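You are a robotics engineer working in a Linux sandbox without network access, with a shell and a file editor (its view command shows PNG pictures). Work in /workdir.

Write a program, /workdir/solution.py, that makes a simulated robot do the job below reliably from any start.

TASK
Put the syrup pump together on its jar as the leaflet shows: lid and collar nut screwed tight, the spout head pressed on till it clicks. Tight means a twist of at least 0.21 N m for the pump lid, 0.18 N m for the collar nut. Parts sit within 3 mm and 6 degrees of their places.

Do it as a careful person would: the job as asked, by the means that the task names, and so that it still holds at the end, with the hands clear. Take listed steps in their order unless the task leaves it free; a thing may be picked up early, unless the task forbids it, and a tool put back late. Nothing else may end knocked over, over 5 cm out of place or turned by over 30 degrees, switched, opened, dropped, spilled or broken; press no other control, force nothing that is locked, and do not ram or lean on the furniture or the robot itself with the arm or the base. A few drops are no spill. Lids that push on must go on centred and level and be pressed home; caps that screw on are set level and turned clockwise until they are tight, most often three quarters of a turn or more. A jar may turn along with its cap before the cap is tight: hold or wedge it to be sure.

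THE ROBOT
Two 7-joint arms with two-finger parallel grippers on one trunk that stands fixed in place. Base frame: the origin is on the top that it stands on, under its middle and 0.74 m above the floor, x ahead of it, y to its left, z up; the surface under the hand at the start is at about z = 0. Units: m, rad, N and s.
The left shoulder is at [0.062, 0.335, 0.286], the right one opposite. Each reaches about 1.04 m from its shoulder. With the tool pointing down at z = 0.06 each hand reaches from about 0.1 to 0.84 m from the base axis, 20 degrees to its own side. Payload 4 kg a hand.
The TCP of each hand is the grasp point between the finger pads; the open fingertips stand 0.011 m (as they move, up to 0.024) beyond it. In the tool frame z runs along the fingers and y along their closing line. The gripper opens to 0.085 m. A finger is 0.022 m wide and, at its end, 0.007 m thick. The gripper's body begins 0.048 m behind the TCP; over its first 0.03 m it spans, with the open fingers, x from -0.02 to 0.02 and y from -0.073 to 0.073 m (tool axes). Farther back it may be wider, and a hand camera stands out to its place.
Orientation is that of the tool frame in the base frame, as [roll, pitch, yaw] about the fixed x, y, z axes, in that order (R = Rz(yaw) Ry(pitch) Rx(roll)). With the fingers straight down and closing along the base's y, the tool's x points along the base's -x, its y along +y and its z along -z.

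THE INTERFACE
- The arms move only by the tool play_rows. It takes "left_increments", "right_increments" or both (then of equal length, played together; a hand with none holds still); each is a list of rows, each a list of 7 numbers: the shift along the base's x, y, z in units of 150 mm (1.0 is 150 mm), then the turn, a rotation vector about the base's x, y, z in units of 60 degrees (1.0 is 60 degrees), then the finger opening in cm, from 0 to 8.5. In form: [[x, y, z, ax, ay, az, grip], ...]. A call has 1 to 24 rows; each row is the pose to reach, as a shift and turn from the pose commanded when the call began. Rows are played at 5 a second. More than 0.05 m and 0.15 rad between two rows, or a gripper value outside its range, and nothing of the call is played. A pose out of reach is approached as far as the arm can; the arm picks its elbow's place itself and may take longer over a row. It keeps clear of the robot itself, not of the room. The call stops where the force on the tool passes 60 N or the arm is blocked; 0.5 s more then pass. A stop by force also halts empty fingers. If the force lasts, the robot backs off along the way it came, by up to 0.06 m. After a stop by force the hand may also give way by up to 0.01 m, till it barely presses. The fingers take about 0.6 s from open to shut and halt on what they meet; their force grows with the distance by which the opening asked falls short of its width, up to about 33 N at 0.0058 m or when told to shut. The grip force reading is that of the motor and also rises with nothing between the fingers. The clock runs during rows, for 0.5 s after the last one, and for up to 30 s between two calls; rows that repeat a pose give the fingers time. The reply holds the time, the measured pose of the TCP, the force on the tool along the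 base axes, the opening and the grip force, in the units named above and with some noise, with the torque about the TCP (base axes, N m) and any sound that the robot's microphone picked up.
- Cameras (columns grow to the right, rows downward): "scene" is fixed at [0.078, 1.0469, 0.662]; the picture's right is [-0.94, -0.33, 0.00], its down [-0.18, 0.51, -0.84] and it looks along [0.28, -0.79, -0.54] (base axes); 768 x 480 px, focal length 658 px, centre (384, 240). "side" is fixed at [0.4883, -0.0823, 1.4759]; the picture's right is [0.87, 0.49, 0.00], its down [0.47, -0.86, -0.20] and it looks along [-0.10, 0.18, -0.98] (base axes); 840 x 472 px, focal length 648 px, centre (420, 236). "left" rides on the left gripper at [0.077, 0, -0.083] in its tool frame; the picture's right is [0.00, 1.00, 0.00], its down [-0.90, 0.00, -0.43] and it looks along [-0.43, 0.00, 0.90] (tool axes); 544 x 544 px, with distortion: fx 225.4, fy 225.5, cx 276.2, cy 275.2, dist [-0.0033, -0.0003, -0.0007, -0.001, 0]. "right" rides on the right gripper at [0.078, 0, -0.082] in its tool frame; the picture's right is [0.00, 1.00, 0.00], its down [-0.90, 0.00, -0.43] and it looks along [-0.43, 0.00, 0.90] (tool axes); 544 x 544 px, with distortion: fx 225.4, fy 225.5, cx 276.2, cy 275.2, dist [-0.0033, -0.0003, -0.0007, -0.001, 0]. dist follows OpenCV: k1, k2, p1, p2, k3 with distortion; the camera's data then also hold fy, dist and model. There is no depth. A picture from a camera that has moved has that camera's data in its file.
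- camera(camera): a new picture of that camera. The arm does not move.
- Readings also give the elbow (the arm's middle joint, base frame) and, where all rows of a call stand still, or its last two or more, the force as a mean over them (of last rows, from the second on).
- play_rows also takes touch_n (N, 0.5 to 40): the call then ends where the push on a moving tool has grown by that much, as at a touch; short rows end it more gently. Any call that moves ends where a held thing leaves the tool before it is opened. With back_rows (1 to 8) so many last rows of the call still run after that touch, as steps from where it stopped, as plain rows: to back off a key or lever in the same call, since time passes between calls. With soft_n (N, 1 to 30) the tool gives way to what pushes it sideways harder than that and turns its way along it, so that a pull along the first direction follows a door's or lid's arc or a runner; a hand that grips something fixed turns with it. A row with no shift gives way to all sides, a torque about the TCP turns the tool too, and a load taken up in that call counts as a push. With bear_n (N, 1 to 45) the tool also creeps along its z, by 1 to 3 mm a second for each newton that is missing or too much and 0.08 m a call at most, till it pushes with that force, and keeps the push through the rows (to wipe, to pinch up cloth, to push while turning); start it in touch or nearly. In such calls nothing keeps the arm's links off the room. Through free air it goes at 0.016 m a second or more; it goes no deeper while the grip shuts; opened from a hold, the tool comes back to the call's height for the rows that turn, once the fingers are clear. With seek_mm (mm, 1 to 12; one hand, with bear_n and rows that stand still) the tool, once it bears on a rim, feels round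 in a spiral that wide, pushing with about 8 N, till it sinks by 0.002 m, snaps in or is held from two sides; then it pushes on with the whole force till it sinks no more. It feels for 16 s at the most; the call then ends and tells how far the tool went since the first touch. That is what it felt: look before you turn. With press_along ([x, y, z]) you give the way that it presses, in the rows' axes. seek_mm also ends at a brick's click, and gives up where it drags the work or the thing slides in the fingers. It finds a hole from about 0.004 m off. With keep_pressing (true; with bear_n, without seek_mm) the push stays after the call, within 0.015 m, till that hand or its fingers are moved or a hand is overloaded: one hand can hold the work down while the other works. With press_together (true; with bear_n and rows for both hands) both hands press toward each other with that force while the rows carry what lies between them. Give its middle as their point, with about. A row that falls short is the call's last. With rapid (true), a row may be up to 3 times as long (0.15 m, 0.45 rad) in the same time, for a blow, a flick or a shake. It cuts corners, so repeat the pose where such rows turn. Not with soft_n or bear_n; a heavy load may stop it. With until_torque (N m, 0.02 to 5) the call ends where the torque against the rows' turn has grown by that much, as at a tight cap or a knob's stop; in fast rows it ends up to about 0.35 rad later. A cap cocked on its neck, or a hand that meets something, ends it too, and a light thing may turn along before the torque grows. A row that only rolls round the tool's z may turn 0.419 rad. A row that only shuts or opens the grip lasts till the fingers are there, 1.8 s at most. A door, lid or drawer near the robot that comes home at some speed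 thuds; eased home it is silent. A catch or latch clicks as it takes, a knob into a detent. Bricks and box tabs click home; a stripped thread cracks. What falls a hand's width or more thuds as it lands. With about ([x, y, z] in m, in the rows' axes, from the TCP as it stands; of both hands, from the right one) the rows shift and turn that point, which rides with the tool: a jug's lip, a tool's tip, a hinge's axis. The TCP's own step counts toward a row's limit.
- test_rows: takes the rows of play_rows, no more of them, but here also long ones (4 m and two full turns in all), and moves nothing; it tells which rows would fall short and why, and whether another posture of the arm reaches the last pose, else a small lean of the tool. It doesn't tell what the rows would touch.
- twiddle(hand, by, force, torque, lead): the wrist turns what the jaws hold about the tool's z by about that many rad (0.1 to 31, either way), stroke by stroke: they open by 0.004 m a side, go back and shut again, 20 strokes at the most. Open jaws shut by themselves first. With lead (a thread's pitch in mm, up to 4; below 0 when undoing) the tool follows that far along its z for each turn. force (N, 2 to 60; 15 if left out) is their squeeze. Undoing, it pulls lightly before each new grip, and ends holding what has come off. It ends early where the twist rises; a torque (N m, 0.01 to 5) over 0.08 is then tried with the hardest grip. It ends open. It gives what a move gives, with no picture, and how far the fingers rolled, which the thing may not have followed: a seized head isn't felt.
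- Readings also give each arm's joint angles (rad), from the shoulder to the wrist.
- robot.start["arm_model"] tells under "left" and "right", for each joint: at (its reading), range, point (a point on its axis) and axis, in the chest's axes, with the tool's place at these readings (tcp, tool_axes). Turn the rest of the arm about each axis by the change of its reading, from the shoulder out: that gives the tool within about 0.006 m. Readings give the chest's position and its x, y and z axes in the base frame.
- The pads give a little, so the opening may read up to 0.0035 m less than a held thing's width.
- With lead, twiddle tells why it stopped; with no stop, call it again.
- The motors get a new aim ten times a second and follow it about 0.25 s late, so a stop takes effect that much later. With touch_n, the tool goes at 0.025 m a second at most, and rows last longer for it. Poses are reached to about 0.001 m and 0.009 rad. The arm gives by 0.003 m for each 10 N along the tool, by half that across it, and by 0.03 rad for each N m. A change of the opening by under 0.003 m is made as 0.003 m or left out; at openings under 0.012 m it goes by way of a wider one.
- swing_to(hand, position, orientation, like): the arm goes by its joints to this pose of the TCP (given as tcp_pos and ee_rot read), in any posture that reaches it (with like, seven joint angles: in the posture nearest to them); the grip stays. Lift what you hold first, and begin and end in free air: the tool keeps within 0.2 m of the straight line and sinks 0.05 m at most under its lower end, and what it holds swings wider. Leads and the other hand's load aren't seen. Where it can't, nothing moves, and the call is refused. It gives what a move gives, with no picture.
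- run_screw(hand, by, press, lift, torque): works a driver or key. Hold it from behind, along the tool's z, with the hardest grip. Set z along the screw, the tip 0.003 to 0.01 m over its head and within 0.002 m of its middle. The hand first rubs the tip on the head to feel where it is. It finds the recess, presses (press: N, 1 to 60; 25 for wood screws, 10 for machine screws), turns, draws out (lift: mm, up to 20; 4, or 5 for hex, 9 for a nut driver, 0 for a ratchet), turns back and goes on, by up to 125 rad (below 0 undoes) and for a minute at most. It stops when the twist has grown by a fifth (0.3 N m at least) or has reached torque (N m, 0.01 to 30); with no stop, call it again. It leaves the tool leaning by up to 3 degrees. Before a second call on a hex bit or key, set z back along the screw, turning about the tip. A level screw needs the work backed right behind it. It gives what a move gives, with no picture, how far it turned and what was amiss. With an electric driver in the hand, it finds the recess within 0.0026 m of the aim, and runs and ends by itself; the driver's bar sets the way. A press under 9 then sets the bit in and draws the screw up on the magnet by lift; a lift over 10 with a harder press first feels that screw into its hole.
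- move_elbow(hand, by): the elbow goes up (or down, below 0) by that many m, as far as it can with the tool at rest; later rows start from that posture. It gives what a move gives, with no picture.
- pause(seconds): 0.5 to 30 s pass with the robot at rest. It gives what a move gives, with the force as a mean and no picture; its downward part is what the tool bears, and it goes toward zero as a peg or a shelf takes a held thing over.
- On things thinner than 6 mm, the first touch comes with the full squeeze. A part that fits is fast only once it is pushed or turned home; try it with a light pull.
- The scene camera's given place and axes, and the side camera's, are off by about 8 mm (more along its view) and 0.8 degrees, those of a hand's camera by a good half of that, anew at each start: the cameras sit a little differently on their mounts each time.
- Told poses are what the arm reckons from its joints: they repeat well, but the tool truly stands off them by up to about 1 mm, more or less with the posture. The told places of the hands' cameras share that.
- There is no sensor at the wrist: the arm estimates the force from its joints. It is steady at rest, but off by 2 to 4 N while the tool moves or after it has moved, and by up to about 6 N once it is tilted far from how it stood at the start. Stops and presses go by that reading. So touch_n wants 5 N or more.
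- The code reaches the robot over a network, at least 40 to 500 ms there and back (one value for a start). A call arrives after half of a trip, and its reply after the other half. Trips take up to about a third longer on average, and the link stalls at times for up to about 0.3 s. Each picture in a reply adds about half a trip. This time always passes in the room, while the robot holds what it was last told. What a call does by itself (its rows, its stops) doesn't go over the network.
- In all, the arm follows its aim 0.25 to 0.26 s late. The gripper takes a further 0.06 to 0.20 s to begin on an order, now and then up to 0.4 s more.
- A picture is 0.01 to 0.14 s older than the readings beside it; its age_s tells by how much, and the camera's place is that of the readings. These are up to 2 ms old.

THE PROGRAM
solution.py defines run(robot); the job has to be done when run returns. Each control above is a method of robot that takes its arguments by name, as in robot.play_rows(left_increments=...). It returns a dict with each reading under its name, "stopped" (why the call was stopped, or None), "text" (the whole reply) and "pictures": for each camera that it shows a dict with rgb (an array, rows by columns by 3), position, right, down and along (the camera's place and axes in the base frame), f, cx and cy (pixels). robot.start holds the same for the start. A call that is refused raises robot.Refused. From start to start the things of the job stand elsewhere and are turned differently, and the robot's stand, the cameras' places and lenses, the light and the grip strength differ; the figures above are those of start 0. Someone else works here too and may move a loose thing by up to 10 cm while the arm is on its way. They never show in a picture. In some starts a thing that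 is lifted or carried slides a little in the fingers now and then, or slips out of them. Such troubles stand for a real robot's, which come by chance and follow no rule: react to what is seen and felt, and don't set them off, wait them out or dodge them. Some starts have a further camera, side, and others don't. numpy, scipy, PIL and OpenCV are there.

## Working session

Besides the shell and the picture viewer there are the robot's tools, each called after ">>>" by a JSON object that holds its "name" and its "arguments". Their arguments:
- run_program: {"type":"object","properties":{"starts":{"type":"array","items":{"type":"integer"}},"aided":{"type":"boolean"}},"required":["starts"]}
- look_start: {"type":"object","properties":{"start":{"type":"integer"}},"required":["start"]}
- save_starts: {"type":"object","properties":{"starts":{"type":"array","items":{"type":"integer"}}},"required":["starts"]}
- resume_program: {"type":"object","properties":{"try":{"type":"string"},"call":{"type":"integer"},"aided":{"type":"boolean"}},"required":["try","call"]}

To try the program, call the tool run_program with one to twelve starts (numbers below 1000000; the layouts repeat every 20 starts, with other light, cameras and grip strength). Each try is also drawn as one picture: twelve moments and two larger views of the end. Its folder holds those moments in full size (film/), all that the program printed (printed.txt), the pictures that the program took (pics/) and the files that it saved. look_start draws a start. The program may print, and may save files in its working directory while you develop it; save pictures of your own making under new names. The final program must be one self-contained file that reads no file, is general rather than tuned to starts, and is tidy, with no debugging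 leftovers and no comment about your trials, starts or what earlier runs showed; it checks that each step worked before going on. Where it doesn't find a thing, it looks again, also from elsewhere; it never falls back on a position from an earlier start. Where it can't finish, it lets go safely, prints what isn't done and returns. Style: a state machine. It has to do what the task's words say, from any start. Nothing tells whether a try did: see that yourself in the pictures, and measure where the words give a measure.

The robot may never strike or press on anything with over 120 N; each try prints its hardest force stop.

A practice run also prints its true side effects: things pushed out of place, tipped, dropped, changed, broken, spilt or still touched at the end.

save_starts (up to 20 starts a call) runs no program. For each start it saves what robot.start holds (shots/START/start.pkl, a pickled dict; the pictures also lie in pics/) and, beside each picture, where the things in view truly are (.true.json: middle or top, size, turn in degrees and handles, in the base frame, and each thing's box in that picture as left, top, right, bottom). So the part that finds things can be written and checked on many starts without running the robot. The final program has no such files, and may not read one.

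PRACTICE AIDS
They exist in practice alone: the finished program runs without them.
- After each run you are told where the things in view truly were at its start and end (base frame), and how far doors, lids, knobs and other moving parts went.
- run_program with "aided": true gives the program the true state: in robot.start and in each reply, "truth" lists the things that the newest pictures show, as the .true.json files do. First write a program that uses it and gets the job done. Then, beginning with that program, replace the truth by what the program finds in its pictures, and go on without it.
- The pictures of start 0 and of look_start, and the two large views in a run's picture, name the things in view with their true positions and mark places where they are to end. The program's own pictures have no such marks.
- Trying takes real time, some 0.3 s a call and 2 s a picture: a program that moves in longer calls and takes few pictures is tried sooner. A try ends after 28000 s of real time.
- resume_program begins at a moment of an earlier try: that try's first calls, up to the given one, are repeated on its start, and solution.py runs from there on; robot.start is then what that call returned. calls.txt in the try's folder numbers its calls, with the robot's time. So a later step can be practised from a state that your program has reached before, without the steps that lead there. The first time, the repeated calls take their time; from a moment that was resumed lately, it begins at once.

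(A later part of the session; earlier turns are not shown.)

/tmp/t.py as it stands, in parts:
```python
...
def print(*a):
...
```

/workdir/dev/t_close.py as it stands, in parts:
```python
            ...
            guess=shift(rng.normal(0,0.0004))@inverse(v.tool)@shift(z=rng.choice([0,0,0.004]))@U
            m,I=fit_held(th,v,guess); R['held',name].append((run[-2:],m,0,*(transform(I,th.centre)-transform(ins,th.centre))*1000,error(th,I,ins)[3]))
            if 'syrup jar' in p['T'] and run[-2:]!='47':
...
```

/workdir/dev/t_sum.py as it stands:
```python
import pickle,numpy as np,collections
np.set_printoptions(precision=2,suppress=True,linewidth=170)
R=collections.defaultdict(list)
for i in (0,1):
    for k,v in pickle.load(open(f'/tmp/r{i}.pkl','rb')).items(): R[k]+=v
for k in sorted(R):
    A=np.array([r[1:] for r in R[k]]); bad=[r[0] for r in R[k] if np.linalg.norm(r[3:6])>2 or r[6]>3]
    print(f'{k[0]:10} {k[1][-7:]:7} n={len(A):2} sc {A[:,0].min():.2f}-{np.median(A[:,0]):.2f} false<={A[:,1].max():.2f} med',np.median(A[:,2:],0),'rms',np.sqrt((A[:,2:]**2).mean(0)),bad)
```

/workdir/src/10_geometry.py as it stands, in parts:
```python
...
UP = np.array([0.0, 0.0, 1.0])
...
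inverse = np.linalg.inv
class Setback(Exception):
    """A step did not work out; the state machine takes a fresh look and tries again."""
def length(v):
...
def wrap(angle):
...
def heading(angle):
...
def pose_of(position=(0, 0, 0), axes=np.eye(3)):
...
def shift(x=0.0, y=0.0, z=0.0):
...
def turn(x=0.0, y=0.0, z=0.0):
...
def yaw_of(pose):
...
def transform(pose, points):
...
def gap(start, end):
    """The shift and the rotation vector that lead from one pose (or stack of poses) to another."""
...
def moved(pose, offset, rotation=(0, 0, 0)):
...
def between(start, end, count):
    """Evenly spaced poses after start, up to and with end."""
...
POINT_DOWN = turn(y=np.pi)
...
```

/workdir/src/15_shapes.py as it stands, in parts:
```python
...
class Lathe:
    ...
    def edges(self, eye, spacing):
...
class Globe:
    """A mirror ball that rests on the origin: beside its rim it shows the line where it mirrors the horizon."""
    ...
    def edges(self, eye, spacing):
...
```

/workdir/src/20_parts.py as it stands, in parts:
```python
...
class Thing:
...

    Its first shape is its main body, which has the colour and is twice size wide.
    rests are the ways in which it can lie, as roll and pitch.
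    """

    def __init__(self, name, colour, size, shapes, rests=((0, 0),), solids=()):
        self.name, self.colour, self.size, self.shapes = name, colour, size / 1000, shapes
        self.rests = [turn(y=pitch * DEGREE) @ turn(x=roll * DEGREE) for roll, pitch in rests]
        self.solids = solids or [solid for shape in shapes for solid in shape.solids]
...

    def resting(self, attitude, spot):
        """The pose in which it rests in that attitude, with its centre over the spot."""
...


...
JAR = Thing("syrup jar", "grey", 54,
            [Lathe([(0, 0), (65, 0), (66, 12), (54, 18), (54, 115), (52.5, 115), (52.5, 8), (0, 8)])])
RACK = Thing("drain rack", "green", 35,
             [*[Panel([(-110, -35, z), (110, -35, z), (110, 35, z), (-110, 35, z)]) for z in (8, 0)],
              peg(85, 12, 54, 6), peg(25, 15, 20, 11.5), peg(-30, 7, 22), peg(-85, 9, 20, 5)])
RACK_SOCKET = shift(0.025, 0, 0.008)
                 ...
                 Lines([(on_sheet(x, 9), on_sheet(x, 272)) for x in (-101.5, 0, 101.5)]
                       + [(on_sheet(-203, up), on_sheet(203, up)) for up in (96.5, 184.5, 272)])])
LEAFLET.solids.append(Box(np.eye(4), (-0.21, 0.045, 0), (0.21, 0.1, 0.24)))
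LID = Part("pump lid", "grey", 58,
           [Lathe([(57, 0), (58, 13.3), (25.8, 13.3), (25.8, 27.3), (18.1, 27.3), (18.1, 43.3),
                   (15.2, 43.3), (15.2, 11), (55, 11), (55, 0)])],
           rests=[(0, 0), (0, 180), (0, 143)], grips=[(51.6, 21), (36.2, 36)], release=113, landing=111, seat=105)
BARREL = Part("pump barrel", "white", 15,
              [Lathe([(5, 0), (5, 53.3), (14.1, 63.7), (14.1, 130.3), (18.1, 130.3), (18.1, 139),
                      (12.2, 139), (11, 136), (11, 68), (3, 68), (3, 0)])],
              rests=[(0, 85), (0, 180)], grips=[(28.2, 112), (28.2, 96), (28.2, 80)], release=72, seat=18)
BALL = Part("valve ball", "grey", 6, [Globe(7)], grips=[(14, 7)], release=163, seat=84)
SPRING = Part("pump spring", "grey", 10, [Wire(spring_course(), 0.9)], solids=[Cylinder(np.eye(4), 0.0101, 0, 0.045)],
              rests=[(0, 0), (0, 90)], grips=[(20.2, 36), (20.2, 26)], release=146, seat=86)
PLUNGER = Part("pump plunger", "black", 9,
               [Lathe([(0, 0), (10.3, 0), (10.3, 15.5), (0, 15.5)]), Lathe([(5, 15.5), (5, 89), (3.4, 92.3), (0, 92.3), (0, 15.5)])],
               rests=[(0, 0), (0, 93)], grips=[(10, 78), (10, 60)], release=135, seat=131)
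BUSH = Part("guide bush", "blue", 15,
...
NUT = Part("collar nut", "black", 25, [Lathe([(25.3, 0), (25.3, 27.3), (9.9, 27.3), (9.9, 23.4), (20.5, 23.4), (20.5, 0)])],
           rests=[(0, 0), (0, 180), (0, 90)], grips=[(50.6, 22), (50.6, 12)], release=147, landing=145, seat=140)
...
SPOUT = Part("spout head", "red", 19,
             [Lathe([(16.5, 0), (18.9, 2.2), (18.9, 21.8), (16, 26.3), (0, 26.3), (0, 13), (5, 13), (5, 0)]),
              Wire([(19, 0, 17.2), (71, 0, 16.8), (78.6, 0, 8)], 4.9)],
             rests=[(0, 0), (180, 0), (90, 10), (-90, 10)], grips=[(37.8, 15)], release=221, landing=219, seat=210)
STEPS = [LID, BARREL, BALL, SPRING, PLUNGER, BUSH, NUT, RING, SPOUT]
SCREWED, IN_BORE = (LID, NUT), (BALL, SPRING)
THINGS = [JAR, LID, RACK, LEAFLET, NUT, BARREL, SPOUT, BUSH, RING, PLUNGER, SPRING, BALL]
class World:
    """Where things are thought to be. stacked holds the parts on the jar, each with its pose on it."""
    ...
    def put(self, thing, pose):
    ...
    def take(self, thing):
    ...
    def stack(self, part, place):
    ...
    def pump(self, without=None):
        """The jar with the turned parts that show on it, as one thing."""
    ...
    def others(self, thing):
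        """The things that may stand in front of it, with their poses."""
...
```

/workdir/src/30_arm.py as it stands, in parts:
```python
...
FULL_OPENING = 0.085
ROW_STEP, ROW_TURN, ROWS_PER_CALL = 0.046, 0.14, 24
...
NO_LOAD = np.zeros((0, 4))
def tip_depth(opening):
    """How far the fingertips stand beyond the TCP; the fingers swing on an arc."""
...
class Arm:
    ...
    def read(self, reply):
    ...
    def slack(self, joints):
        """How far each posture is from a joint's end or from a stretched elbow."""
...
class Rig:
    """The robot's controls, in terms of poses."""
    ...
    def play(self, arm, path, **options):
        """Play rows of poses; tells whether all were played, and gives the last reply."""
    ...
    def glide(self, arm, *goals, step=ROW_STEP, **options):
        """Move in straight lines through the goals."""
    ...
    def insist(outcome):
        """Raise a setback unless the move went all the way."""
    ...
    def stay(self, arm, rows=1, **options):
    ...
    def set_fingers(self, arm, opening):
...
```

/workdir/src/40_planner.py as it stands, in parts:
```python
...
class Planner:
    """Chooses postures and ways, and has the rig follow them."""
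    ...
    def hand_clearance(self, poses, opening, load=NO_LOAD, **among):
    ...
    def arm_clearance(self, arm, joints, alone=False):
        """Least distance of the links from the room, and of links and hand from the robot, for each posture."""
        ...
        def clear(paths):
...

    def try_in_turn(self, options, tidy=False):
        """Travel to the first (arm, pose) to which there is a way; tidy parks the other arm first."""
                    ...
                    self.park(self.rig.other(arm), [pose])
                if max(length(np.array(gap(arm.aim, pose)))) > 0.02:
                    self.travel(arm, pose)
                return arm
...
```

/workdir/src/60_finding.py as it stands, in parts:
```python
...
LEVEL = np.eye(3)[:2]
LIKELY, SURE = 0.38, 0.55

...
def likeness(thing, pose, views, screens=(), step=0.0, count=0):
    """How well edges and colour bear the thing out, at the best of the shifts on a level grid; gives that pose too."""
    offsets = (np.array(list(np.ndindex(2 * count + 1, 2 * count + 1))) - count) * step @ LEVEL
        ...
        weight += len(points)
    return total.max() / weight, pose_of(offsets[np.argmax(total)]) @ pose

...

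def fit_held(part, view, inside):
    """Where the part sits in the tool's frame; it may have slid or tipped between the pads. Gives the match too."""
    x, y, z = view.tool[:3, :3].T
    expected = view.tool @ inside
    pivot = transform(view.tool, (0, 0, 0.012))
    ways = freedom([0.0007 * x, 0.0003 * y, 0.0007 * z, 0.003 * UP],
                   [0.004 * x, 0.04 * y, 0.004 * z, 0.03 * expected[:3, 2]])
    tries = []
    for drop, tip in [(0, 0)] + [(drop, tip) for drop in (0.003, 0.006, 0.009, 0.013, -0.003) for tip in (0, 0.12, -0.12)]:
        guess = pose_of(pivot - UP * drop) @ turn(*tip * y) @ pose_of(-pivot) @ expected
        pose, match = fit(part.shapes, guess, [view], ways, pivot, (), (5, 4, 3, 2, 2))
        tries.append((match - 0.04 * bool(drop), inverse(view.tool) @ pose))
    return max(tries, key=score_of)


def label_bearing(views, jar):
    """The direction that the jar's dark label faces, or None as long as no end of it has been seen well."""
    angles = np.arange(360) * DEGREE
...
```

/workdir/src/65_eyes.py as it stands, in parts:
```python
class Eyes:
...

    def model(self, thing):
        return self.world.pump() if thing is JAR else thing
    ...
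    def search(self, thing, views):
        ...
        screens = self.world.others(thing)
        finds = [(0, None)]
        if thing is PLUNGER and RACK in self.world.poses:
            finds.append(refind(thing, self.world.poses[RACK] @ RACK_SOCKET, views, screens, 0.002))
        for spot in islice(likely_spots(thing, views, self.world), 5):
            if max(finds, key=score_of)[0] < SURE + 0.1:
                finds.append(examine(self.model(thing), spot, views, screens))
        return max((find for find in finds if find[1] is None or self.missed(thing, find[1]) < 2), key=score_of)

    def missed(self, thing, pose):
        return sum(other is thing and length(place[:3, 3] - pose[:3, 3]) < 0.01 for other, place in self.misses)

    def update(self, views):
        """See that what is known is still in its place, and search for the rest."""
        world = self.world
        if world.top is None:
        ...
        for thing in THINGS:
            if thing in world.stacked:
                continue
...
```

View /workdir/view/s.png

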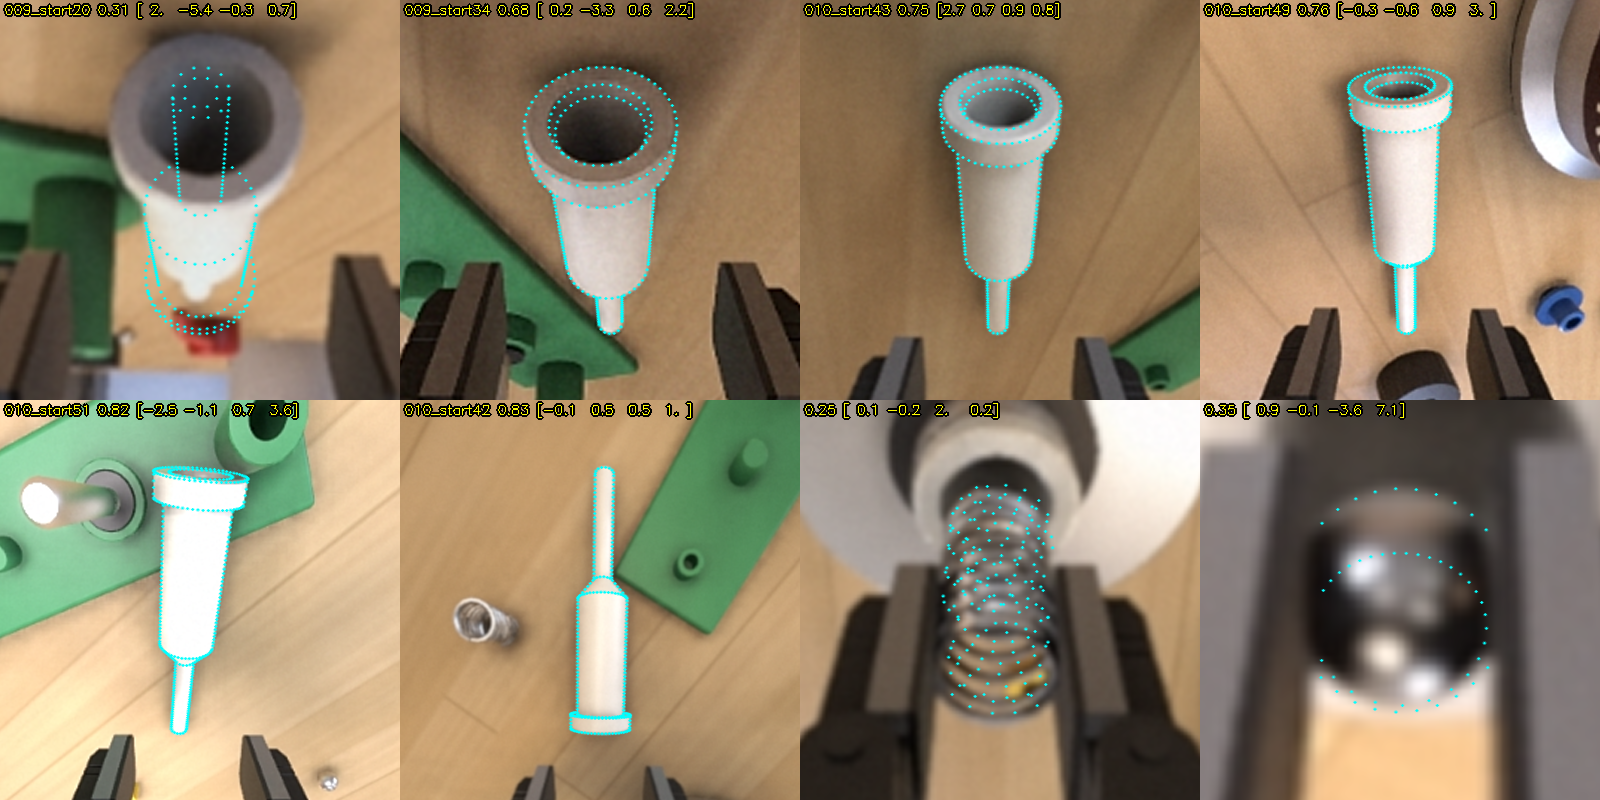

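```bash
cd /workdir && python3 - <<'E'
p='/workdir/src/20_parts.py'; s=open(p).read()
s=s.replace('''    rests are the ways in which it can lie, as roll and pitch.
    """

    def __init__(self, name, colour, size, shapes, rests=((0, 0),), solids=()):
        self.name, self.colour, self.size, self.shapes = name, colour, size / 1000, shapes
''','''    rests are the ways in which it can lie, as roll and pitch. clarity is the share of its
    edges and colour that a picture can show: polished steel mirrors the top and shows little.
    """

    def __init__(self, name, colour, size, shapes, rests=((0, 0),), solids=(), clarity=0.72):
        self.name, self.colour, self.size, self.shapes, self.clarity = name, colour, size / 1000, shapes, clarity
''')
s=s.replace("for up in (96.5, 184.5, 272)])])","for up in (96.5, 184.5, 272)])], clarity=0.62)")
s=s.replace("[Globe(7)], grips","[Globe(7)], clarity=0.52, grips")
s=s.replace("rests=[(0, 0), (0, 90)], grips=[(20.2","rests=[(0, 0), (0, 90)], clarity=0.56, grips=[(20.2")
s=s.replace("rests=[(0, 0), (0, 93)], grips","rests=[(0, 0), (0, 93)], clarity=0.37, grips")
open(p,'w').write(s)
p='/workdir/src/60_finding.py'; s=open(p).read()
s=s.replace("LIKELY, SURE = 0.38, 0.55","LIKELY, SURE = 0.6, 0.88")
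s=s.replace("return total.max() / weight, pose_of","return total.max() / weight / thing.clarity, pose_of")
s=s.replace('''"""How well edges and colour bear the thing out, at the best of the shifts on a level grid; gives that pose too."""''',
'''"""How well edges and colour bear the thing out (about 1 where it is), and its pose, at the best shift on a level grid."""''')
a=s.index('def fit_held'); b=s.index('def label_bearing')
s=s[:a]+'''def fit_held(part, view, inside):
    """Where the part sits in the tool's frame: as expected, unless the view clearly shows that it slid or tipped."""
    x, y, z = view.tool[:3, :3].T
    expected, pivot = view.tool @ inside, transform(view.tool, (0, 0, 0.012))

    def attempt(drop, tip, looseness):
        ways = freedom([0.0004 * x, 0.0002 * y, 0.0004 * z, 0.003 * looseness * UP],
                       [0.003 * x, 0.05 * looseness * y, 0.003 * z, 0.2 * expected[:3, 2]])
        guess = pose_of(pivot - UP * drop) @ turn(*tip * y) @ pose_of(-pivot) @ expected
        return fit(part.shapes, guess, [view], ways, pivot, (), (5, 4, 3, 2, 2))[::-1]

    firm = attempt(0, 0, 0.15)
    slid = max((attempt(drop, tip, 1) for drop in (0, 0.003, 0.006, 0.009, 0.013, -0.003) for tip in (0, 0.12, -0.12)), key=score_of)
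    return inverse(view.tool) @ (slid if slid[0] > firm[0] + 0.07 else firm)[1]


'''+s[b:]
open(p,'w').write(s)
p='/workdir/src/65_eyes.py'; s=open(p).read()
s=s.replace('''        finds = [(0, None)]
        if thing is PLUNGER and RACK in self.world.poses:
            finds.append(refind(thing, self.world.poses[RACK] @ RACK_SOCKET, views, screens, 0.002))
        for spot in islice(likely_spots(thing, views, self.world), 5):
            if max(finds, key=score_of)[0] < SURE + 0.1:
                finds.append(examine(self.model(thing), spot, views, screens))
        return max((find for find in finds if find[1] is None or self.missed(thing, find[1]) < 2), key=score_of)
''','''        if thing is PLUNGER and RACK in self.world.poses:
            score, pose = refind(thing, self.world.poses[RACK] @ RACK_SOCKET, views, screens, 0.002)
            if score > LIKELY and self.missed(thing, pose) < 2:
                return score, pose
        best = 0, None
        for spot in islice(likely_spots(thing, views, self.world), 5):
            score, pose = examine(self.model(thing), spot, views, screens)
            if score > best[0] and self.missed(thing, pose) < 2:
                best = score, pose
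            if best[0] * thing.clarity > 0.65:
                break
        return best
''')
s=s.replace('''    def model(self, thing):''','''    def rank_sights(self, arm, tools, thing, held=()):
        """The tool poses, those first from which the camera would see most of the thing."""
        view = View(self.first[arm.name], self.mounts[arm])
        view.block(view.free, gripper_hulls(arm.order or arm.opening))
        model, pose = self.model(thing), self.world.poses[thing]

        def sight(tool):
            screens = [(other, inverse(tool) @ place) for other, place in self.world.others(thing)]
            points = view.edges(model.shapes, inverse(tool) @ pose, [*screens, *held])[0]
            return len(points) * length(transform(inverse(tool) @ pose, model.centre) - view.eye) ** 0.5
        return sorted(tools, key=sight, reverse=True)

    def model(self, thing):''')
open(p,'w').write(s)
E
cat > src/70_holds.py <<'E'


# ----------------------------------------------------------------------------
# Choosing how to take a part and where to put it. A hold is a pose of the tool in the part's frame.
# ----------------------------------------------------------------------------

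PLAY = 0.010
BACK_OFF = shift(z=-0.05)
SPINS = np.arange(24) * np.pi / 12
LEVEL_SPINS = np.add.outer((0, np.pi), (0, 0.15, -0.15, 0.3, -0.3)).ravel()
TILTS = np.arange(-11, 13) * np.pi / 12
# Where on the pads the part's axis is pinched: how far in from the tips, how far aside, and what that costs.
PAD_SPOTS = [(0.011, 0, 0), (0.008, 0, 0.1), (0.005, 0, 0.3), (0.008, 0.005, 0.4), (0.008, -0.005, 0.4),
             (0.0045, 0.0055, 0.9), (0.0045, -0.0055, 0.9)]

Hold = namedtuple("Hold", "cost pose width spin tilt")
Plan = namedtuple("Plan", "cost part arm hold target final")


def slant_of(tools):
    """How far the fingers point from straight down, and more where the camera hangs under them."""
    return np.arccos(np.clip(-tools[..., 2, 2], -1, 1)) + 0.4 * np.maximum(0, -tools[..., 2, 0])


class Chooser:
    """Weighs holds, arms and places against each other."""

    def __init__(self, planner):
        self.planner, self.world, self.arms = planner, planner.world, planner.rig.arms
        self.shunned = []

    def holds(self, part, tilts=TILTS):
        """The holds by which the hand can take the part as it lies, the cheapest first."""
        pose, clearance, holds = self.world.poses[part], self.planner.hand_clearance, []
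        spins = SPINS if abs(pose[2, 2]) > 0.9 else np.arctan2(pose[2, 1], pose[2, 0]) + LEVEL_SPINS
        spun = np.array([turn(z=spin) for spin in spins])
        for rank, (width, height) in enumerate(part.grips):
            tilted = np.array([shift(z=height) @ POINT_DOWN @ turn(y=tilt) for tilt in tilts])
            on_pads = np.array([shift(aside, 0, depth - tip_depth(width)) for depth, aside, _ in PAD_SPOTS])
            poses = (spun[:, None, None] @ tilted[:, None] @ on_pads).reshape(-1, 4, 4)
            spin, tilt, spot = np.unravel_index(np.arange(len(poses)), (len(spins), len(tilts), len(PAD_SPOTS)))
            tools = pose @ poses
            good = np.flatnonzero(tools[:, 2, 2] < -0.1)
            for opening, move in [(width + 0.003, np.eye(4)), *[(width + PLAY, shift(z=-back)) for back in (0, 0.012, 0.028, 0.05)]]:
                good = good[clearance(tools[good] @ move, opening) > 0.0007]
            good = good[clearance(shift(z=0.02) @ tools[good], width, skip=[part]) > 0.0007]
            room = clearance(tools[good], width + PLAY, skip=[part, *self.world.stacked], top=False)
            costs = (0.4 * rank + np.array(PAD_SPOTS)[spot[good], 2] + 80 * np.maximum(0, 0.012 - room)
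                     + slant_of(tools[good]) ** 2 + 4 * np.abs(tools[good, 2, 1]) * (len(spins) < len(SPINS)))
            holds += [Hold(cost, poses[i], width, spins[spin[i]], tilts[tilt[i]]) for cost, i in zip(costs, good)]
        return sorted(holds, key=score_of)

    def room_to_let_go(self, part, places, hold):
        """For each pose of the part the clearance of the hand that sets it there and opens."""
        tools = places @ hold.pose
        return np.min([self.planner.hand_clearance(tools @ shift(z=-back), hold.width + wider, skip=[part])
                       for back, wider in ((0, 0), (0, PLAY), (0.03, PLAY))], axis=0)

    def takers(self, part, holds):
        """The best few (cost, arm, hold) for each arm, no two of them turned alike."""
        distinct = list({(hold.spin, hold.tilt): hold for hold in reversed(holds)}.values())
        if not distinct:
            return
        tools = self.world.poses[part] @ np.array([hold.pose for hold in distinct])
        for arm in self.arms:
            costs = (self.planner.ease(arm, tools @ BACK_OFF, tools) + [hold.cost for hold in distinct]
                     + 1.5 * length(tools[:, :3, 3] - arm.base))
            for other, tool in self.shunned:
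                offset, rotation = gap(np.tile(tool, (len(tools), 1, 1)), tools)
                costs += (other is arm) * (length(offset) < 0.04) * (0.5 + 3 * np.exp(-length(rotation) ** 2 / 0.3))
            yield from ((costs[i], arm, distinct[i]) for i in np.argsort(costs)[:12] if np.isfinite(costs[i]))

    def best_target(self, part, arm, hold, start, targets, rise):
        """The cost and pose of the best of the targets for a part in that hold, or None."""
        tools = targets @ hold.pose
        good = np.flatnonzero(tools[:, 2, 2] < 0.2)
        room = self.room_to_let_go(part, targets[good], hold)
        good = good[room > 0.0007]
        if not len(good):
            return None
        tools = tools[good]
        crowd = self.planner.hand_clearance(tools, hold.width + PLAY, skip=[part, JAR, *self.world.stacked], top=False)
        costs = (self.planner.ease(arm, shift(z=rise) @ tools, tools) + slant_of(tools) ** 2 + 40 * np.maximum(0, 0.04 - crowd)
                 + 0.1 * length(gap(np.tile(start, (len(tools), 1, 1)), tools)[1]) + length(tools[:, :3, 3] - arm.base))
        return (costs.min(), targets[good[np.argmin(costs)]]) if np.isfinite(costs.min()) else None

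    def transfer(self, part, holds, targets_for, rise, final):
        """The best plan to take the part by one of the holds to one of the targets for that hold, or None."""
        usable, verdicts = [], {}
        for hold in holds:
            kind = hold.width, hold.tilt, *(turn(z=-hold.spin) @ hold.pose)[:3, 3].round(5)
            if kind not in verdicts:
                targets = targets_for(hold)[::5]
                targets = targets[(targets @ hold.pose)[:, 2, 2] < 0.2]
                verdicts[kind] = len(targets) and self.room_to_let_go(part, targets, hold).max() > 0.0007
            if verdicts[kind] or (part is SPOUT and final):
                usable.append(hold)
        plans = []
        for cost, arm, hold in self.takers(part, usable):
            best = self.best_target(part, arm, hold, self.world.poses[part] @ hold.pose, targets_for(hold), rise)
            if best:
                plans.append(Plan(cost + best[0], part, arm, hold, best[1], final))
        return min(plans, key=score_of, default=None)

    def seats(self, part):
        """The poses in which the part may be let go on the pump."""
        place = self.world.poses[JAR] @ shift(z=part.release)
        return np.array([place @ turn(z=spin) for spin in ([0.0] if part is SPOUT else SPINS)])

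    def free_spots(self, part):
        """A few roomy spots on the top that both arms reach well."""
        spots = top_grid([(0.22, -0.28), (min(0.6, self.world.top[1, 0] - 0.15), 0.3)], 0.02).reshape(-1, 3)
        room = np.min([self.world.distance(spots + UP * height, [part], top=False) for height in (0.005, 0.04)], axis=0)
        merit = np.where(room > part.reach + 0.012, room - 0.1 * length(spots - (0.4, 0, 0)), -np.inf)
        for _ in range(3):
            if np.isfinite(merit.max()):
                yield spots[np.argmax(merit)]
                merit[length(spots - spots[np.argmax(merit)]) < 0.1] = -np.inf

    def resting_places(self, part, standing):
        """A function that gives, for a hold, poses in which to set the part down: upright, or on its side."""
        attitudes = [rest for rest in part.rests if (rest[2, 2] > 0.99 if standing else abs(rest[2, 2]) < 0.7)]
        if not standing:
            attitudes = [] if part is SPOUT else [rest @ turn(z=flip) for rest in attitudes for flip in (0, np.pi)]
        places = np.reshape([part.resting(turn(z=yaw) @ attitude, spot) for spot in self.free_spots(part)
                             for attitude in attitudes for yaw in SPINS[::2]], (-1, 4, 4))
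        return lambda hold: places @ turn(z=-hold.spin)

    def staging(self, part, holds):
        """A plan to set the part down in the open, from where it is easier to take; or None."""
        return (self.transfer(part, holds, self.resting_places(part, True), 0.05, False)
                or self.transfer(part, holds, self.resting_places(part, False), 0.05, False))

    def to_build(self, part):
        """A plan that builds the part in; else one that moves it, or a neighbour in its way, into the open."""
        holds, seats = self.holds(part), self.seats(part)
        steepest = {SPOUT: 0.3, LID: 0.55, NUT: 0.55}.get(part, 1.7)
        plan = self.transfer(part, [hold for hold in holds if abs(hold.tilt) < steepest], lambda hold: seats,
                             self.world.pump().height + 0.03 - part.release, True)
        centre = transform(self.world.poses[part], part.centre)
        loose = [other for other in STEPS if other in self.world.poses and other not in (part, *self.world.stacked)]
        for other in [part, *sorted(loose, key=lambda other: length(self.world.poses[other][:3, 3] - centre))[:2]]:
            plan = plan or self.staging(other, holds if other is part else self.holds(other))
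        if plan is None:
            raise Setback(f"no hand can take the {part.name} as it lies")
        return plan

    def to_turn(self, part):
        """A plan to take a part that sits on the pump from straight above."""
        seat = self.world.poses[JAR] @ shift(z=part.seat)
        holds = [hold for hold in self.holds(part, [0.0]) if hold.width == part.grips[0, 0] and length(hold.pose[:2, 3]) < 0.001
                 and self.room_to_let_go(part, seat[None], hold)[0] > 0]
        cost, arm, hold = min(self.takers(part, holds), key=score_of, default=(None, None, None))
        if arm is None:
            raise Setback(f"no hand can turn the {part.name}")
        return Plan(cost, part, arm, hold, None, True)

    def to_set_down(self, plan, inside):
        """The plan changed to set the held part down in the open, or None."""
        hold = plan.hold._replace(pose=inverse(inside))
        for standing in (True, False):
            best = self.best_target(plan.part, plan.arm, hold, plan.arm.aim, self.resting_places(plan.part, standing)(hold), 0.05)
            if best:
                return plan._replace(target=best[1], final=False)
        return None
E
cat > src/80_job.py <<'E'


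# ----------------------------------------------------------------------------
# The job: each state is a method that does one step, checks it and returns the next state
# ----------------------------------------------------------------------------

SURVEY_STATIONS = [(0.36, 0.22), (0.33, 0.20), (0.38, 0.24), (0.30, 0.20)]
SURVEY_HEIGHT = 0.36
MAX_SETBACKS, MAX_PLANS, MAX_SEARCHES = 8, 14, 3
FREE_TURN, MOST_TURN = 8.7, 10.6
TIGHT_TORQUE = 0.42


class Job:
    def __init__(self, robot):
        self.rig = Rig(robot)
        self.world = World(self.rig.arms)
        self.planner = Planner(self.rig, self.world)
        self.chooser = Chooser(self.planner)
        self.eyes = Eyes(self.rig, self.world)
        self.done, self.counts, self.turned = [], Counter(), Counter()
        self.plan = None
        self.inside = None
        self.label_read = False

    def run(self):
        state = self.survey
        while state:
            try:
                state = state()
            except Setback as setback:
                print(f"{state.__name__}: {setback}")
                state = self.recover

    @property
    def part(self):
        """The part whose turn it is."""
        return STEPS[min(len(self.done), len(STEPS) - 1)]

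    def count(self, what):
        """Count one more of something for the present step, and give the sum."""
        self.counts[what, self.part] += 1
        return self.counts[what, self.part]

    # ---- Looking round

    def survey(self):
        """Look at the whole top with both hands, each turned four ways."""
        views = []
        for arm in reversed(self.rig.arms):
            side, shots = np.sign(arm.base[1]), []
            unwind = -np.sign(arm.joints[6] * arm.axes[6, 2])
            arm.order = FULL_OPENING
            for quarter, (x, y) in enumerate(SURVEY_STATIONS):
                station = shift(x, side * y, SURVEY_HEIGHT) @ turn(z=unwind * quarter * np.pi / 2) @ POINT_DOWN
                try:
                    self.planner.try_in_turn([(arm, station)], tidy=self.plan is not None)
                except NoWay:
                    continue
                shots.append(self.eyes.shoot(arm))
            views += self.eyes.develop(arm, shots or [self.eyes.shoot(arm)])
        self.eyes.update(views)
        all_found = all(thing in self.world.poses for thing in THINGS)
        return self.choose if all_found or self.counts else self.search

    def search(self):
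        """Look for what is missing from closer by, all over the top."""
        round_ = self.count("searches")
        if round_ > MAX_SEARCHES:
            return self.finish
        views = []
        for spot in top_grid(self.world.top + [(0.14 + 0.06 * round_, 0.06 + 0.06 * round_), (-0.1, -0.05)], 0.27).reshape(-1, 3):
            yaws = SPINS[::3]
            poses = np.array([pose_of(spot + UP * height) @ turn(z=yaw) @ POINT_DOWN for height in (0.25, 0.33) for yaw in yaws])
            try:
                arm = self.planner.visit(self.rig.arms, poses, np.tile(np.cos(yaws - 2.4 * (round_ + len(views))), 2))
            except NoWay:
                continue
            views.append(self.eyes.look(arm))
        self.eyes.update(views, keep=True)
        return self.choose

    def read_label(self):
        """The spout is to point a quarter turn from the jar's label, so look at the jar from all round."""
        jar, views = self.world.poses[JAR], []
        for bearing in np.array([0, 4, 2, 6, 1, 5, 3, 7]) * np.pi / 4:
            choices = [(bearing + aside, distance, height) for aside in (0, 0.3, -0.3)
                       for distance, height in ((0.15, 0.14), (0.13, 0.2), (0.2, 0.26))]
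            poses = np.array([pose_of(jar[:3, 3] + heading(angle) * distance + UP * height) @ turn(z=angle + np.pi) @ POINT_DOWN
                              for angle, distance, height in choices])
            try:
                arm = self.planner.visit(self.rig.arms, poses, [abs(angle - bearing) + 5 * height for angle, _, height in choices])
            except NoWay:
                continue
            views.append(self.eyes.look(arm))
            self.confirm(JAR, views[-1:])
            facing = label_bearing(views, self.world.poses[JAR])
            if facing is not None:
                self.world.put(JAR, pose_of(self.world.poses[JAR][:3, 3]) @ turn(z=facing + np.pi / 2))
                break
        else:
            print("the jar's label could not be seen, so the spout may point another way than in the leaflet")
        self.label_read = True
        return self.choose

    def confirm(self, thing, views, screens=()):
        """Refit a thing that should be in view, and give how far that moved it."""
        before = self.world.poses[thing]
        score, pose = self.eyes.refind(thing, views, screens)
        if score < LIKELY:
            self.eyes.misses.append((thing, before))
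            raise Setback(f"the {thing.name} is not where it was")
        self.world.put(thing, pose)
        return length(transform(pose, thing.corners) - transform(before, thing.corners)).max() if thing is not SPRING else length(pose[:3, 3] - before[:3, 3])

    # ---- Taking a part

    def choose(self):
        """Decide what to take next, with which hand and by which hold."""
        part, self.plan = self.part, self.plan and self.plan._replace(target=None)
        if len(self.done) == len(STEPS) or self.count("plans") > MAX_PLANS:
            return self.finish
        if JAR not in self.world.poses or part not in self.world.poses:
            return self.search
        if part is SPOUT and not self.label_read:
            return self.read_label
        on_pump = part in SCREWED and part in self.world.stacked
        self.plan = self.chooser.to_turn(part) if on_pump else self.chooser.to_build(part)
        return self.approach

    def approach(self):
        """Bring the hand over the part, and go on only if two looks agree on where it is."""
        _, part, arm, hold, target, _ = self.plan
        thing = JAR if part in self.world.stacked else part
        grasp = self.world.poses[part] @ hold.pose
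        self.planner.park(self.rig.other(arm), [grasp] + ([] if target is None else [shift(z=rise) @ target @ hold.pose for rise in (0, 0.12)]))
        arm.order = hold.width + PLAY
        hovers = [grasp @ shift(x, y, z) for x, y, z in ((-0.035, 0, -0.07), (-0.02, 0.03, -0.07), (-0.02, -0.03, -0.07), (0, 0, -0.07))]
        hovers = [hover for hover in hovers if self.planner.hand_clearance(between(grasp @ BACK_OFF, hover, 3), arm.order).min() > 0.012]
        self.planner.try_in_turn([(arm, hover) for hover in [*self.eyes.rank_sights(arm, hovers, thing)[:2], grasp @ BACK_OFF]],
                                 then=[grasp @ BACK_OFF, grasp])
        views = [self.eyes.look(arm)]
        if self.confirm(thing, views) > 0.005:
            return self.choose
        self.rig.insist(self.rig.glide(arm, self.world.poses[part] @ hold.pose @ BACK_OFF, self.world.poses[part] @ hold.pose @ shift(z=-0.035)))
        views.append(self.eyes.look(arm))
        if self.confirm(thing, views) > 0.0025 or self.planner.hand_clearance((self.world.poses[part] @ hold.pose)[None], arm.order)[0] < -0.001:
            return self.choose
        return self.grip

    def grip(self):
        """Feel the way in, shut the fingers and check the width."""
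        _, part, arm, hold, target, _ = self.plan
        grasp = self.world.poses[part] @ hold.pose
        self.rig.insist(self.rig.glide(arm, grasp @ shift(z=-0.03)))
        self.rig.glide(arm, grasp, step=0.005, touch_n=10)
        if length(arm.pose[:3, 3] - grasp[:3, 3]) > 0.003:
            raise Setback(f"the hand met something on its way to the {part.name}")
        self.rig.set_fingers(arm, 0)
        if not self.holding():
            raise Setback(f"the fingers did not shut on the {part.name}")
        if target is None:
            return self.screw
        self.world.take(part)
        self.take_up(inverse(hold.pose))
        return self.carry

    def holding(self):
        return -0.005 < self.plan.arm.opening - self.plan.hold.width < 0.003

    def take_up(self, inside):
        """Note where the held part sits in the tool's frame."""
        points = transform(inside, self.plan.part.cloud[::2])
        self.inside, self.plan.arm.load = inside, np.column_stack([points, np.full(len(points), 0.003)])

    def look_at_load(self):
        """Take a view, and see that the part is still in the fingers and how it sits there."""
        view = self.eyes.look(self.plan.arm)
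        if not self.holding():
            raise Setback(f"the {self.plan.part.name} slipped out of the fingers")
        if self.plan.part is not BALL:
            self.take_up(fit_held(self.plan.part, view, self.inside))
        return view

    def carry(self):
        """Lift the part clear of where it lay."""
        self.rig.insist(self.rig.glide(self.plan.arm, shift(z=0.02) @ self.plan.arm.aim))
        return self.align if self.plan.final else self.set_down

    def set_down(self):
        """Put the part down in the open."""
        _, part, arm, _, target, _ = self.plan
        self.planner.travel(arm, shift(z=0.03) @ target @ inverse(self.inside), then=[target @ inverse(self.inside)])
        self.look_at_load()
        self.rig.insist(self.rig.glide(arm, shift(z=0.02) @ target @ inverse(self.inside)))
        self.lower(shift(z=-0.003) @ target @ inverse(self.inside))
        self.world.put(part, target)
        self.let_go()
        return self.choose

    # ---- Building it in

    def tool_for(self, height):
        """The tool pose that holds the part upright on the pump's axis, with its foot at that height."""
        jar, part = self.world.poses[JAR], self.plan.part
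        spin = 0.0 if part is SPOUT else yaw_of(self.plan.target @ self.plan.hold.pose @ self.inside) - yaw_of(jar)
        return jar @ shift(z=height) @ turn(z=spin) @ inverse(self.inside)

    def align(self):
        """Measure the pump and the held part with the same camera, and bring the part over its place."""
        _, part, arm, _, _, _ = self.plan
        height = self.world.pump().height + 0.012
        over, low = self.tool_for(height), self.tool_for(part.release)
        self.planner.park(self.rig.other(arm), [over, low])
        beside = [moved(over, heading(angle) * distance + UP * 0.02) for angle in SPINS[::3] for distance in (0.05, 0.11)]
        beside = [pose for pose in beside if self.planner.hand_clearance(between(over, pose, 4), arm.opening, arm.load).min() > 0.006]
        sights = self.eyes.rank_sights(arm, beside, JAR, [(part, self.inside)])
        self.planner.try_in_turn([(arm, pose) for pose in [*sights[:3], over]], then=[over, low])
        views = [self.look_at_load()]
        if self.locate_pump(views) > 0.005:
            return self.align if self.count("plans") <= MAX_PLANS else self.recover
        self.rig.insist(self.rig.glide(arm, self.tool_for(height)))
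        views.append(self.look_at_load())
        if self.locate_pump(views) > 0.002:
            return self.align if self.count("plans") <= MAX_PLANS else self.recover
        self.rig.insist(self.rig.glide(arm, self.tool_for(height - 0.005)))
        return self.insert

    def locate_pump(self, views):
        return self.confirm(JAR, views, [(self.plan.part, view.tool @ self.inside) for view in views[-1:]])

    def lower(self, goal):
        """Feel the way down to the goal, as far as the fingers stay clear."""
        arm = self.plan.arm
        path = between(arm.aim, goal, 80)
        blocked = self.planner.hand_clearance(path, arm.opening + 0.004) < 0.0005
        self.rig.glide(arm, path[max(0, np.argmax(np.r_[blocked, True]) - 1)], step=0.004, touch_n=8)
        if not self.holding():
            raise Setback(f"the {self.plan.part.name} slipped out of the fingers")

    def foot_height(self):
        return (inverse(self.world.poses[JAR]) @ self.plan.arm.pose @ self.inside)[2, 3]

    def insert(self):
        """Lower the part into its place; if it stands too high, feel round for the way in, or measure again."""
        _, part, arm, _, _, _ = self.plan
        highest = part.release + 0.001
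        self.lower(self.tool_for(part.landing - 0.003))
        if self.foot_height() > highest:
            self.lower(self.tool_for(part.landing - 0.003))
        if self.foot_height() > highest and self.count("jams") > 1:
            self.rig.stay(arm, 3, bear_n=8, seek_mm=4, press_along=[0, 0, -1])
            self.lower(shift(z=part.landing - 0.003 - self.foot_height()) @ arm.aim)
        if self.foot_height() <= highest:
            return self.press if part is SPOUT else self.release
        print(f"insert: the {part.name} stands {1000 * (self.foot_height() - part.landing):.0f} mm high")
        self.rig.insist(self.rig.glide(arm, shift(z=self.world.pump().height + 0.012 - self.foot_height()) @ arm.aim))
        if self.counts["jams", part] % 3 == 0:
            raise Setback(f"the {part.name} does not go into its place")
        return self.align

    def press(self):
        """Press the spout head on, harder and harder, till it clicks."""
        arm = self.plan.arm
        for force in (15, 25, 35, 45, 45):
            if "snap" in self.rig.stay(arm, 6, bear_n=force, press_along=[0, 0, -1])["text"]:
                break
        else:
            self.rig.glide(arm, shift(z=-0.02) @ arm.aim, step=0.001)
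        self.rig.glide(arm, shift(z=0.001) @ arm.pose)
        return self.release

    def release(self):
        part = self.plan.part
        self.let_go()
        self.world.stack(part, shift(z=part.seat if part is SPOUT else part.landing))
        return self.check

    def let_go(self):
        """Open the fingers and draw the hand back along them."""
        arm = self.plan.arm
        self.rig.glide(arm, arm.pose)
        self.rig.set_fingers(arm, self.plan.hold.width + PLAY)
        self.inside, arm.load = None, NO_LOAD
        self.rig.glide(arm, arm.aim @ BACK_OFF)

    def screw(self):
        """Turn the part clockwise, stroke by stroke, till two fresh grips in a row meet the tightening torque."""
        _, part, arm, hold, _, _ = self.plan
        stops = 0
        while stops < 2:
            if self.turned[part] > MOST_TURN or self.count("strokes") > 40:
                raise Setback(f"the {part.name} does not get tight")
            careful = stops or self.turned[part] > FREE_TURN - 0.1
            angle = min(self.free_roll(1), 0.5 if careful else FREE_TURN - self.turned[part])
            went, stopped = self.twist(angle, 0.022 if careful else 0.14) if angle > 0.05 else (0, False)
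            self.turned[part] += went
            stops = (stops + 1 if went < 0.2 else 1) if stopped else 0
            if stops == 1 or self.free_roll(1) < 0.3:
                self.regrip(min(self.free_roll(-1), max(0.6, MOST_TURN - self.turned[part] - self.free_roll(1))))
        self.let_go()
        self.world.stack(part, shift(z=part.seat))
        return self.check

    def free_roll(self, sense):
        """How far the hand can roll about its own axis, clockwise (1) or back (-1)."""
        arm, planner = self.plan.arm, self.planner
        path = np.array([arm.aim @ turn(z=sense * ROW_TURN * row) for row in range(1, ROWS_PER_CALL + 1)])
        joints = planner.follow(arm, arm.joints[None], path[None])[0][0]
        good = ((arm.slack(joints) > min(0.2, arm.slack(arm.joints) - 0.02))
                & (planner.arm_clearance(arm, joints) > min(0.03, planner.arm_clearance(arm, arm.joints[None])[0] - 0.003))
                & (planner.hand_clearance(path, self.plan.hold.width + PLAY, skip=[JAR, *self.world.stacked]) > 0.008))
        return ROW_TURN * np.argmin(np.r_[good, False])

    def twist(self, angle, step):
        """One stroke, pressing down so that the jar stays; gives how far it went and whether the torque stopped it."""
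        arm = self.plan.arm
        start, rows = arm.pose, int(np.ceil(angle / step - 1e-6))
        _, reply = self.rig.play(arm, between(arm.aim, arm.aim @ turn(z=angle / 2), 1)[:0].tolist() + [arm.aim @ turn(z=angle * row / rows) for row in range(1, rows + 1)],
                                 bear_n=10, until_torque=TIGHT_TORQUE)
        return wrap(yaw_of(start) - yaw_of(arm.pose) - 2) + 2, "torque" in (reply["stopped"] or "")

    def regrip(self, back):
        """Open, roll back round the pump's axis and grip again."""
        _, part, arm, hold, _, _ = self.plan
        self.rig.glide(arm, arm.pose)
        self.rig.set_fingers(arm, hold.width + PLAY)
        foot = part.landing - (part.landing - part.seat) * min(1, self.turned[part] / (3 * np.pi))
        start = self.world.poses[JAR] @ shift(z=foot) @ hold.pose
        start = start @ turn(z=wrap(yaw_of(start) - yaw_of(arm.aim)))
        self.rig.play(arm, [start @ turn(z=-angle) for angle in np.linspace(0, back, 2 + int(back / 0.3))])
        self.rig.set_fingers(arm, 0)
        if not self.holding():
            raise Setback(f"the fingers did not shut on the {part.name}")

    def check(self):
        """See that the part sits where it should."""
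        part = self.part
        self.eyes.look(self.plan.arm)
        if part in IN_BORE or part is BARREL:
            self.look_into_bore()
        if abs(self.world.stacked[part][2, 3] - part.seat) < 1e-6:
            self.done.append(part)
        return self.choose

    def look_into_bore(self):
        arm = self.plan.arm
        camera = self.eyes.mounts[arm][:3, 3]
        poses = np.array([self.world.poses[JAR] @ shift(z=0.29) @ turn(z=yaw) @ POINT_DOWN @ pose_of(-camera) for yaw in SPINS[::2]])
        return self.eyes.look(self.planner.visit([arm], poses))

    # ---- When things go wrong

    def recover(self):
        """Set down what is still held, draw the hand back and take a fresh look."""
        setbacks = self.count("setbacks")
        if self.plan:
            arm = self.plan.arm
            self.chooser.shunned.append((arm, self.world.poses.get(self.plan.part, np.eye(4)) @ self.plan.hold.pose))
            if self.inside is not None and self.holding():
                plan = self.chooser.to_set_down(self.plan, self.inside) if self.count("set-downs") < 3 else None
                if plan:
                    self.plan = plan
                    return self.set_down
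                self.lower(shift(z=-0.5) @ arm.aim)
            if arm.order == 0:
                self.let_go()
        return self.survey if setbacks <= MAX_SETBACKS else self.finish

    def finish(self):
        """Take the hands clear and say what, if anything, is not done."""
        for arm in self.rig.arms:
            try:
                self.planner.park(arm)
            except Setback as setback:
                print(f"finish: {setback}")
        missing = [part.name for part in STEPS if part not in self.done]
        print("not done: " + ", ".join(missing) if missing else "the pump is put together")
        return None


def run(robot):
    Job(robot).run()
E
python3 - <<'E'
p='/workdir/src/80_job.py'; s=open(p).read()
s=s.replace("between(arm.aim, arm.aim @ turn(z=angle / 2), 1)[:0].tolist() + ","")
open(p,'w').write(s)
p='/workdir/src/40_planner.py'; s=open(p).read()
s=s.replace("def try_in_turn(self, options, tidy=False):","def try_in_turn(self, options, tidy=False, then=()):").replace('''                if max(length(np.array(gap(arm.aim, pose)))) > 0.02:
                    self.travel(arm, pose)''','''                if length(np.array(gap(arm.aim, pose))).max() > 0.02 or len(then):
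                    self.travel(arm, pose, then)''')
open(p,'w').write(s)
p='/workdir/src/65_eyes.py'; s=open(p).read()
s=s.replace('''    def update(self, views):
        """See that what is known is still in its place, and search for the rest."""''','''    def update(self, views, keep=False):
        """Search for what is not known; unless told to keep it, see first that the rest is still in its place."""''').replace("if thing in world.stacked:","if thing in world.stacked or keep and thing in world.poses:")
open(p,'w').write(s)
E
sed -i 's/m,I=fit_held(th,v,guess)/m=0; I=fit_held(th,v,guess)/' dev/t_close.py
export OMP_NUM_THREADS=1 OPENBLAS_NUM_THREADS=1; (python3 dev/t_survey.py 0 > /tmp/o0 2>&1 & python3 dev/t_survey.py 1 > /tmp/o1 2>&1; wait); cat /tmp/o0 /tmp/o1;  (python3 dev/t_close.py 0 & python3 dev/t_close.py 1; wait); python3 dev/t_sum.py | head -18
```

```text
start41 10 [-0.15 -0.49  1.09  0.39] jar 1.10 lid 1.10 rack 1.02 leaf 1.04 nut 1.03 barr 1.04 head 0.94 bush 1.01 ring 1.04 plun 0.97 spri 1.01 ball 1.09
start43 9 [-0.15 -0.49  0.81  0.39] jar 1.03 lid 1.07 rack 1.08 leaf 0.84 nut 1.07 barr 0.97 head 0.85 bush 1.04 ring 1.12 plun 0.88 spri 0.98 ball 0.96
start45 8 [-0.15 -0.45  0.73  0.79] jar 0.94 lid 1.20 rack 1.04 leaf 1.01 nut 1.02 barr 0.99 BAD[-38.   -7.4   0.9 173.4] head 0.99 BAD[-2.8  1.4 -0.   0.6] bush 1.05 ring 0.82 plun 0.84 spri 1.00 ball 1.10
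start49 8 [-0.1  -0.55  0.77  0.7 ] jar 1.09 lid 1.22 rack 1.10 leaf 1.18 BAD[ 3.4 -0.  -1.2  0.9] nut 1.12 barr 1.01 head 1.04 bush 1.08 ring 1.11 plun 0.87 spri 1.15 ball 1.21
start51 8 [-0.1  -0.55  0.77  0.7 ] jar 1.03 lid 1.25 rack 1.05 leaf 1.02 nut 1.13 barr 0.93 BAD[-3.4 -0.9  4.5  3.5] head 1.05 bush 1.13 ring 0.70 plun 0.99 spri 0.94 ball 1.04
start42 9 [-0.15 -0.48  1.1   0.39] jar 0.96 lid 1.07 rack 1.02 leaf 0.92 nut 1.15 barr 1.00 head 0.92 bush 1.05 ring 1.06 plun 0.66 spri 1.08 ball 1.11
start44 9 [-0.16 -0.6   0.72  0.65] jar 0.87 lid 1.19 rack 1.03 leaf 1.06 nut 1.06 barr 0.95 head 1.06 bush 1.02 ring 1.06 plun 0.71 spri 1.06 ball 1.08 BAD[-3.7 -1.4  0.   0. ]
start47 8 [-0.1  -0.5   0.77  0.75] jar 1.10 lid 1.15 rack 1.10 leaf 1.10 BAD[ 3.3  0.4 -1.4  0.3] nut 1.13 barr 1.02 BAD[-10.9 -36.9  -1.4 173.7] head 1.08 bush 1.04 ring 1.11 plun 0.83 spri 1.01 ball 0.79 BAD[493.  336.8  -0.    0. ]
start50 8 [-0.15 -0.5   0.72  0.66] jar 1.13 lid 1.17 rack 1.01 leaf 1.03 nut 1.10 barr 1.01 head 1.00 bush 0.99 ring 1.08 plun 0.85 spri 1.01 ball 1.23
start56 8 [-0.1  -0.6   0.77  0.65] jar 1.01 lid 1.26 rack 1.09 leaf 1.08 nut 1.13 barr 1.00 head 1.01 bush 1.11 ring 1.10 plun 0.91 spri 1.09 ball 1.06
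held       lar nut n=18 sc 0.00-0.00 false<=0.00 med [-0.01 -0.28 -0.04  0.16] rms [0.46 0.47 0.97 0.2 ] ['56']
held       de bush n=18 sc 0.00-0.00 false<=0.00 med [-0.15 -0.03 -0.04  0.06] rms [0.51 0.16 0.92 2.23] ['56', '34', '34', '49']
held       on ring n=14 sc 0.00-0.00 false<=0.00 med [-0.39 -0.22 -0.04  1.55] rms [0.73 0.47 1.53 2.41] ['34', '34', '43', '51']
held        barrel n=18 sc 0.00-0.00 false<=0.00 med [-0.29 -0.17  0.68  0.36] rms [1.69 0.59 1.05 0.54] ['56', '34', '34', '43']
held       ump lid n=26 sc 0.00-0.00 false<=0.00 med [ 0.11 -0.02 -0.3   0.2 ] rms [0.65 0.45 0.94 0.62] ['44', '34', '34']
held       plunger n=20 sc 0.00-0.00 false<=0.00 med [-0.32 -0.51 -0.08  0.24] rms [1.04 0.79 1.83 0.84] ['20', '34', '43', '43', '49']
held        spring n=20 sc 0.00-0.00 false<=0.00 med [-0.   -0.02 -0.17  0.07] rms [0.98 0.29 3.8  3.27] ['42', '47', '47', '34', '43', '49', '51']
held       ut head n=13 sc 0.00-0.00 false<=0.00 med [-0.26  0.14 -0.2   0.54] rms [0.65 0.24 0.54 1.18] ['43']
held       ve ball n=20 sc 0.00-0.00 false<=0.00 med [-0.02 -0.02 -0.11  3.78] rms [1.07 0.32 1.78 4.97] ['20', '20', '39', '39', '42', '56', '56', '41', '41', '51', '51']
hover      lar nut n= 9 sc 0.90-1.08 false<=0.20 med [-0.21  0.46  0.    0.  ] rms [0.73 0.63 0.09 0.  ] []
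hover      de bush n=11 sc 0.00-1.05 false<=0.03 med [-0.05 -0.25  0.04  0.  ] rms [0.57 1.13 0.05 0.  ] ['42']
hover      on ring n= 7 sc 1.04-1.09 false<=0.04 med [-0.12  0.12 -0.    0.  ] rms [0.77 0.58 0.02 0.  ] []
hover       barrel n=10 sc 0.52-1.09 false<=0.51 med [ 0.   -0.28  0.59  0.91] rms [1.79 4.86 0.88 1.81] ['20', '34', '43', '49', '51']
hover      ump lid n=17 sc 1.12-1.20 false<=0.29 med [-0.11 -0.09 -0.1   0.  ] rms [0.76 0.62 0.11 0.  ] []
hover      plunger n=10 sc 0.89-1.06 false<=0.28 med [ 0.01 -0.12  0.    0.  ] rms [1.13 0.61 0.01 0.  ] []
hover       spring n=10 sc 0.82-1.08 false<=0.19 med [-0.18 -0.84 -0.    0.  ] rms [1.42 0.95 0.   0.  ] ['56', '34']
hover      ut head n= 7 sc 0.96-1.04 false<=0.18 med [ 0.05 -0.52  0.01  0.3 ] rms [0.55 1.01 0.02 0.51] []
hover      ve ball n=10 sc 0.80-1.08 false<=0.09 med [-0.32  0.45 -0.    0.  ] rms [1.26 1.15 0.   0.  ] ['20', '39']
```

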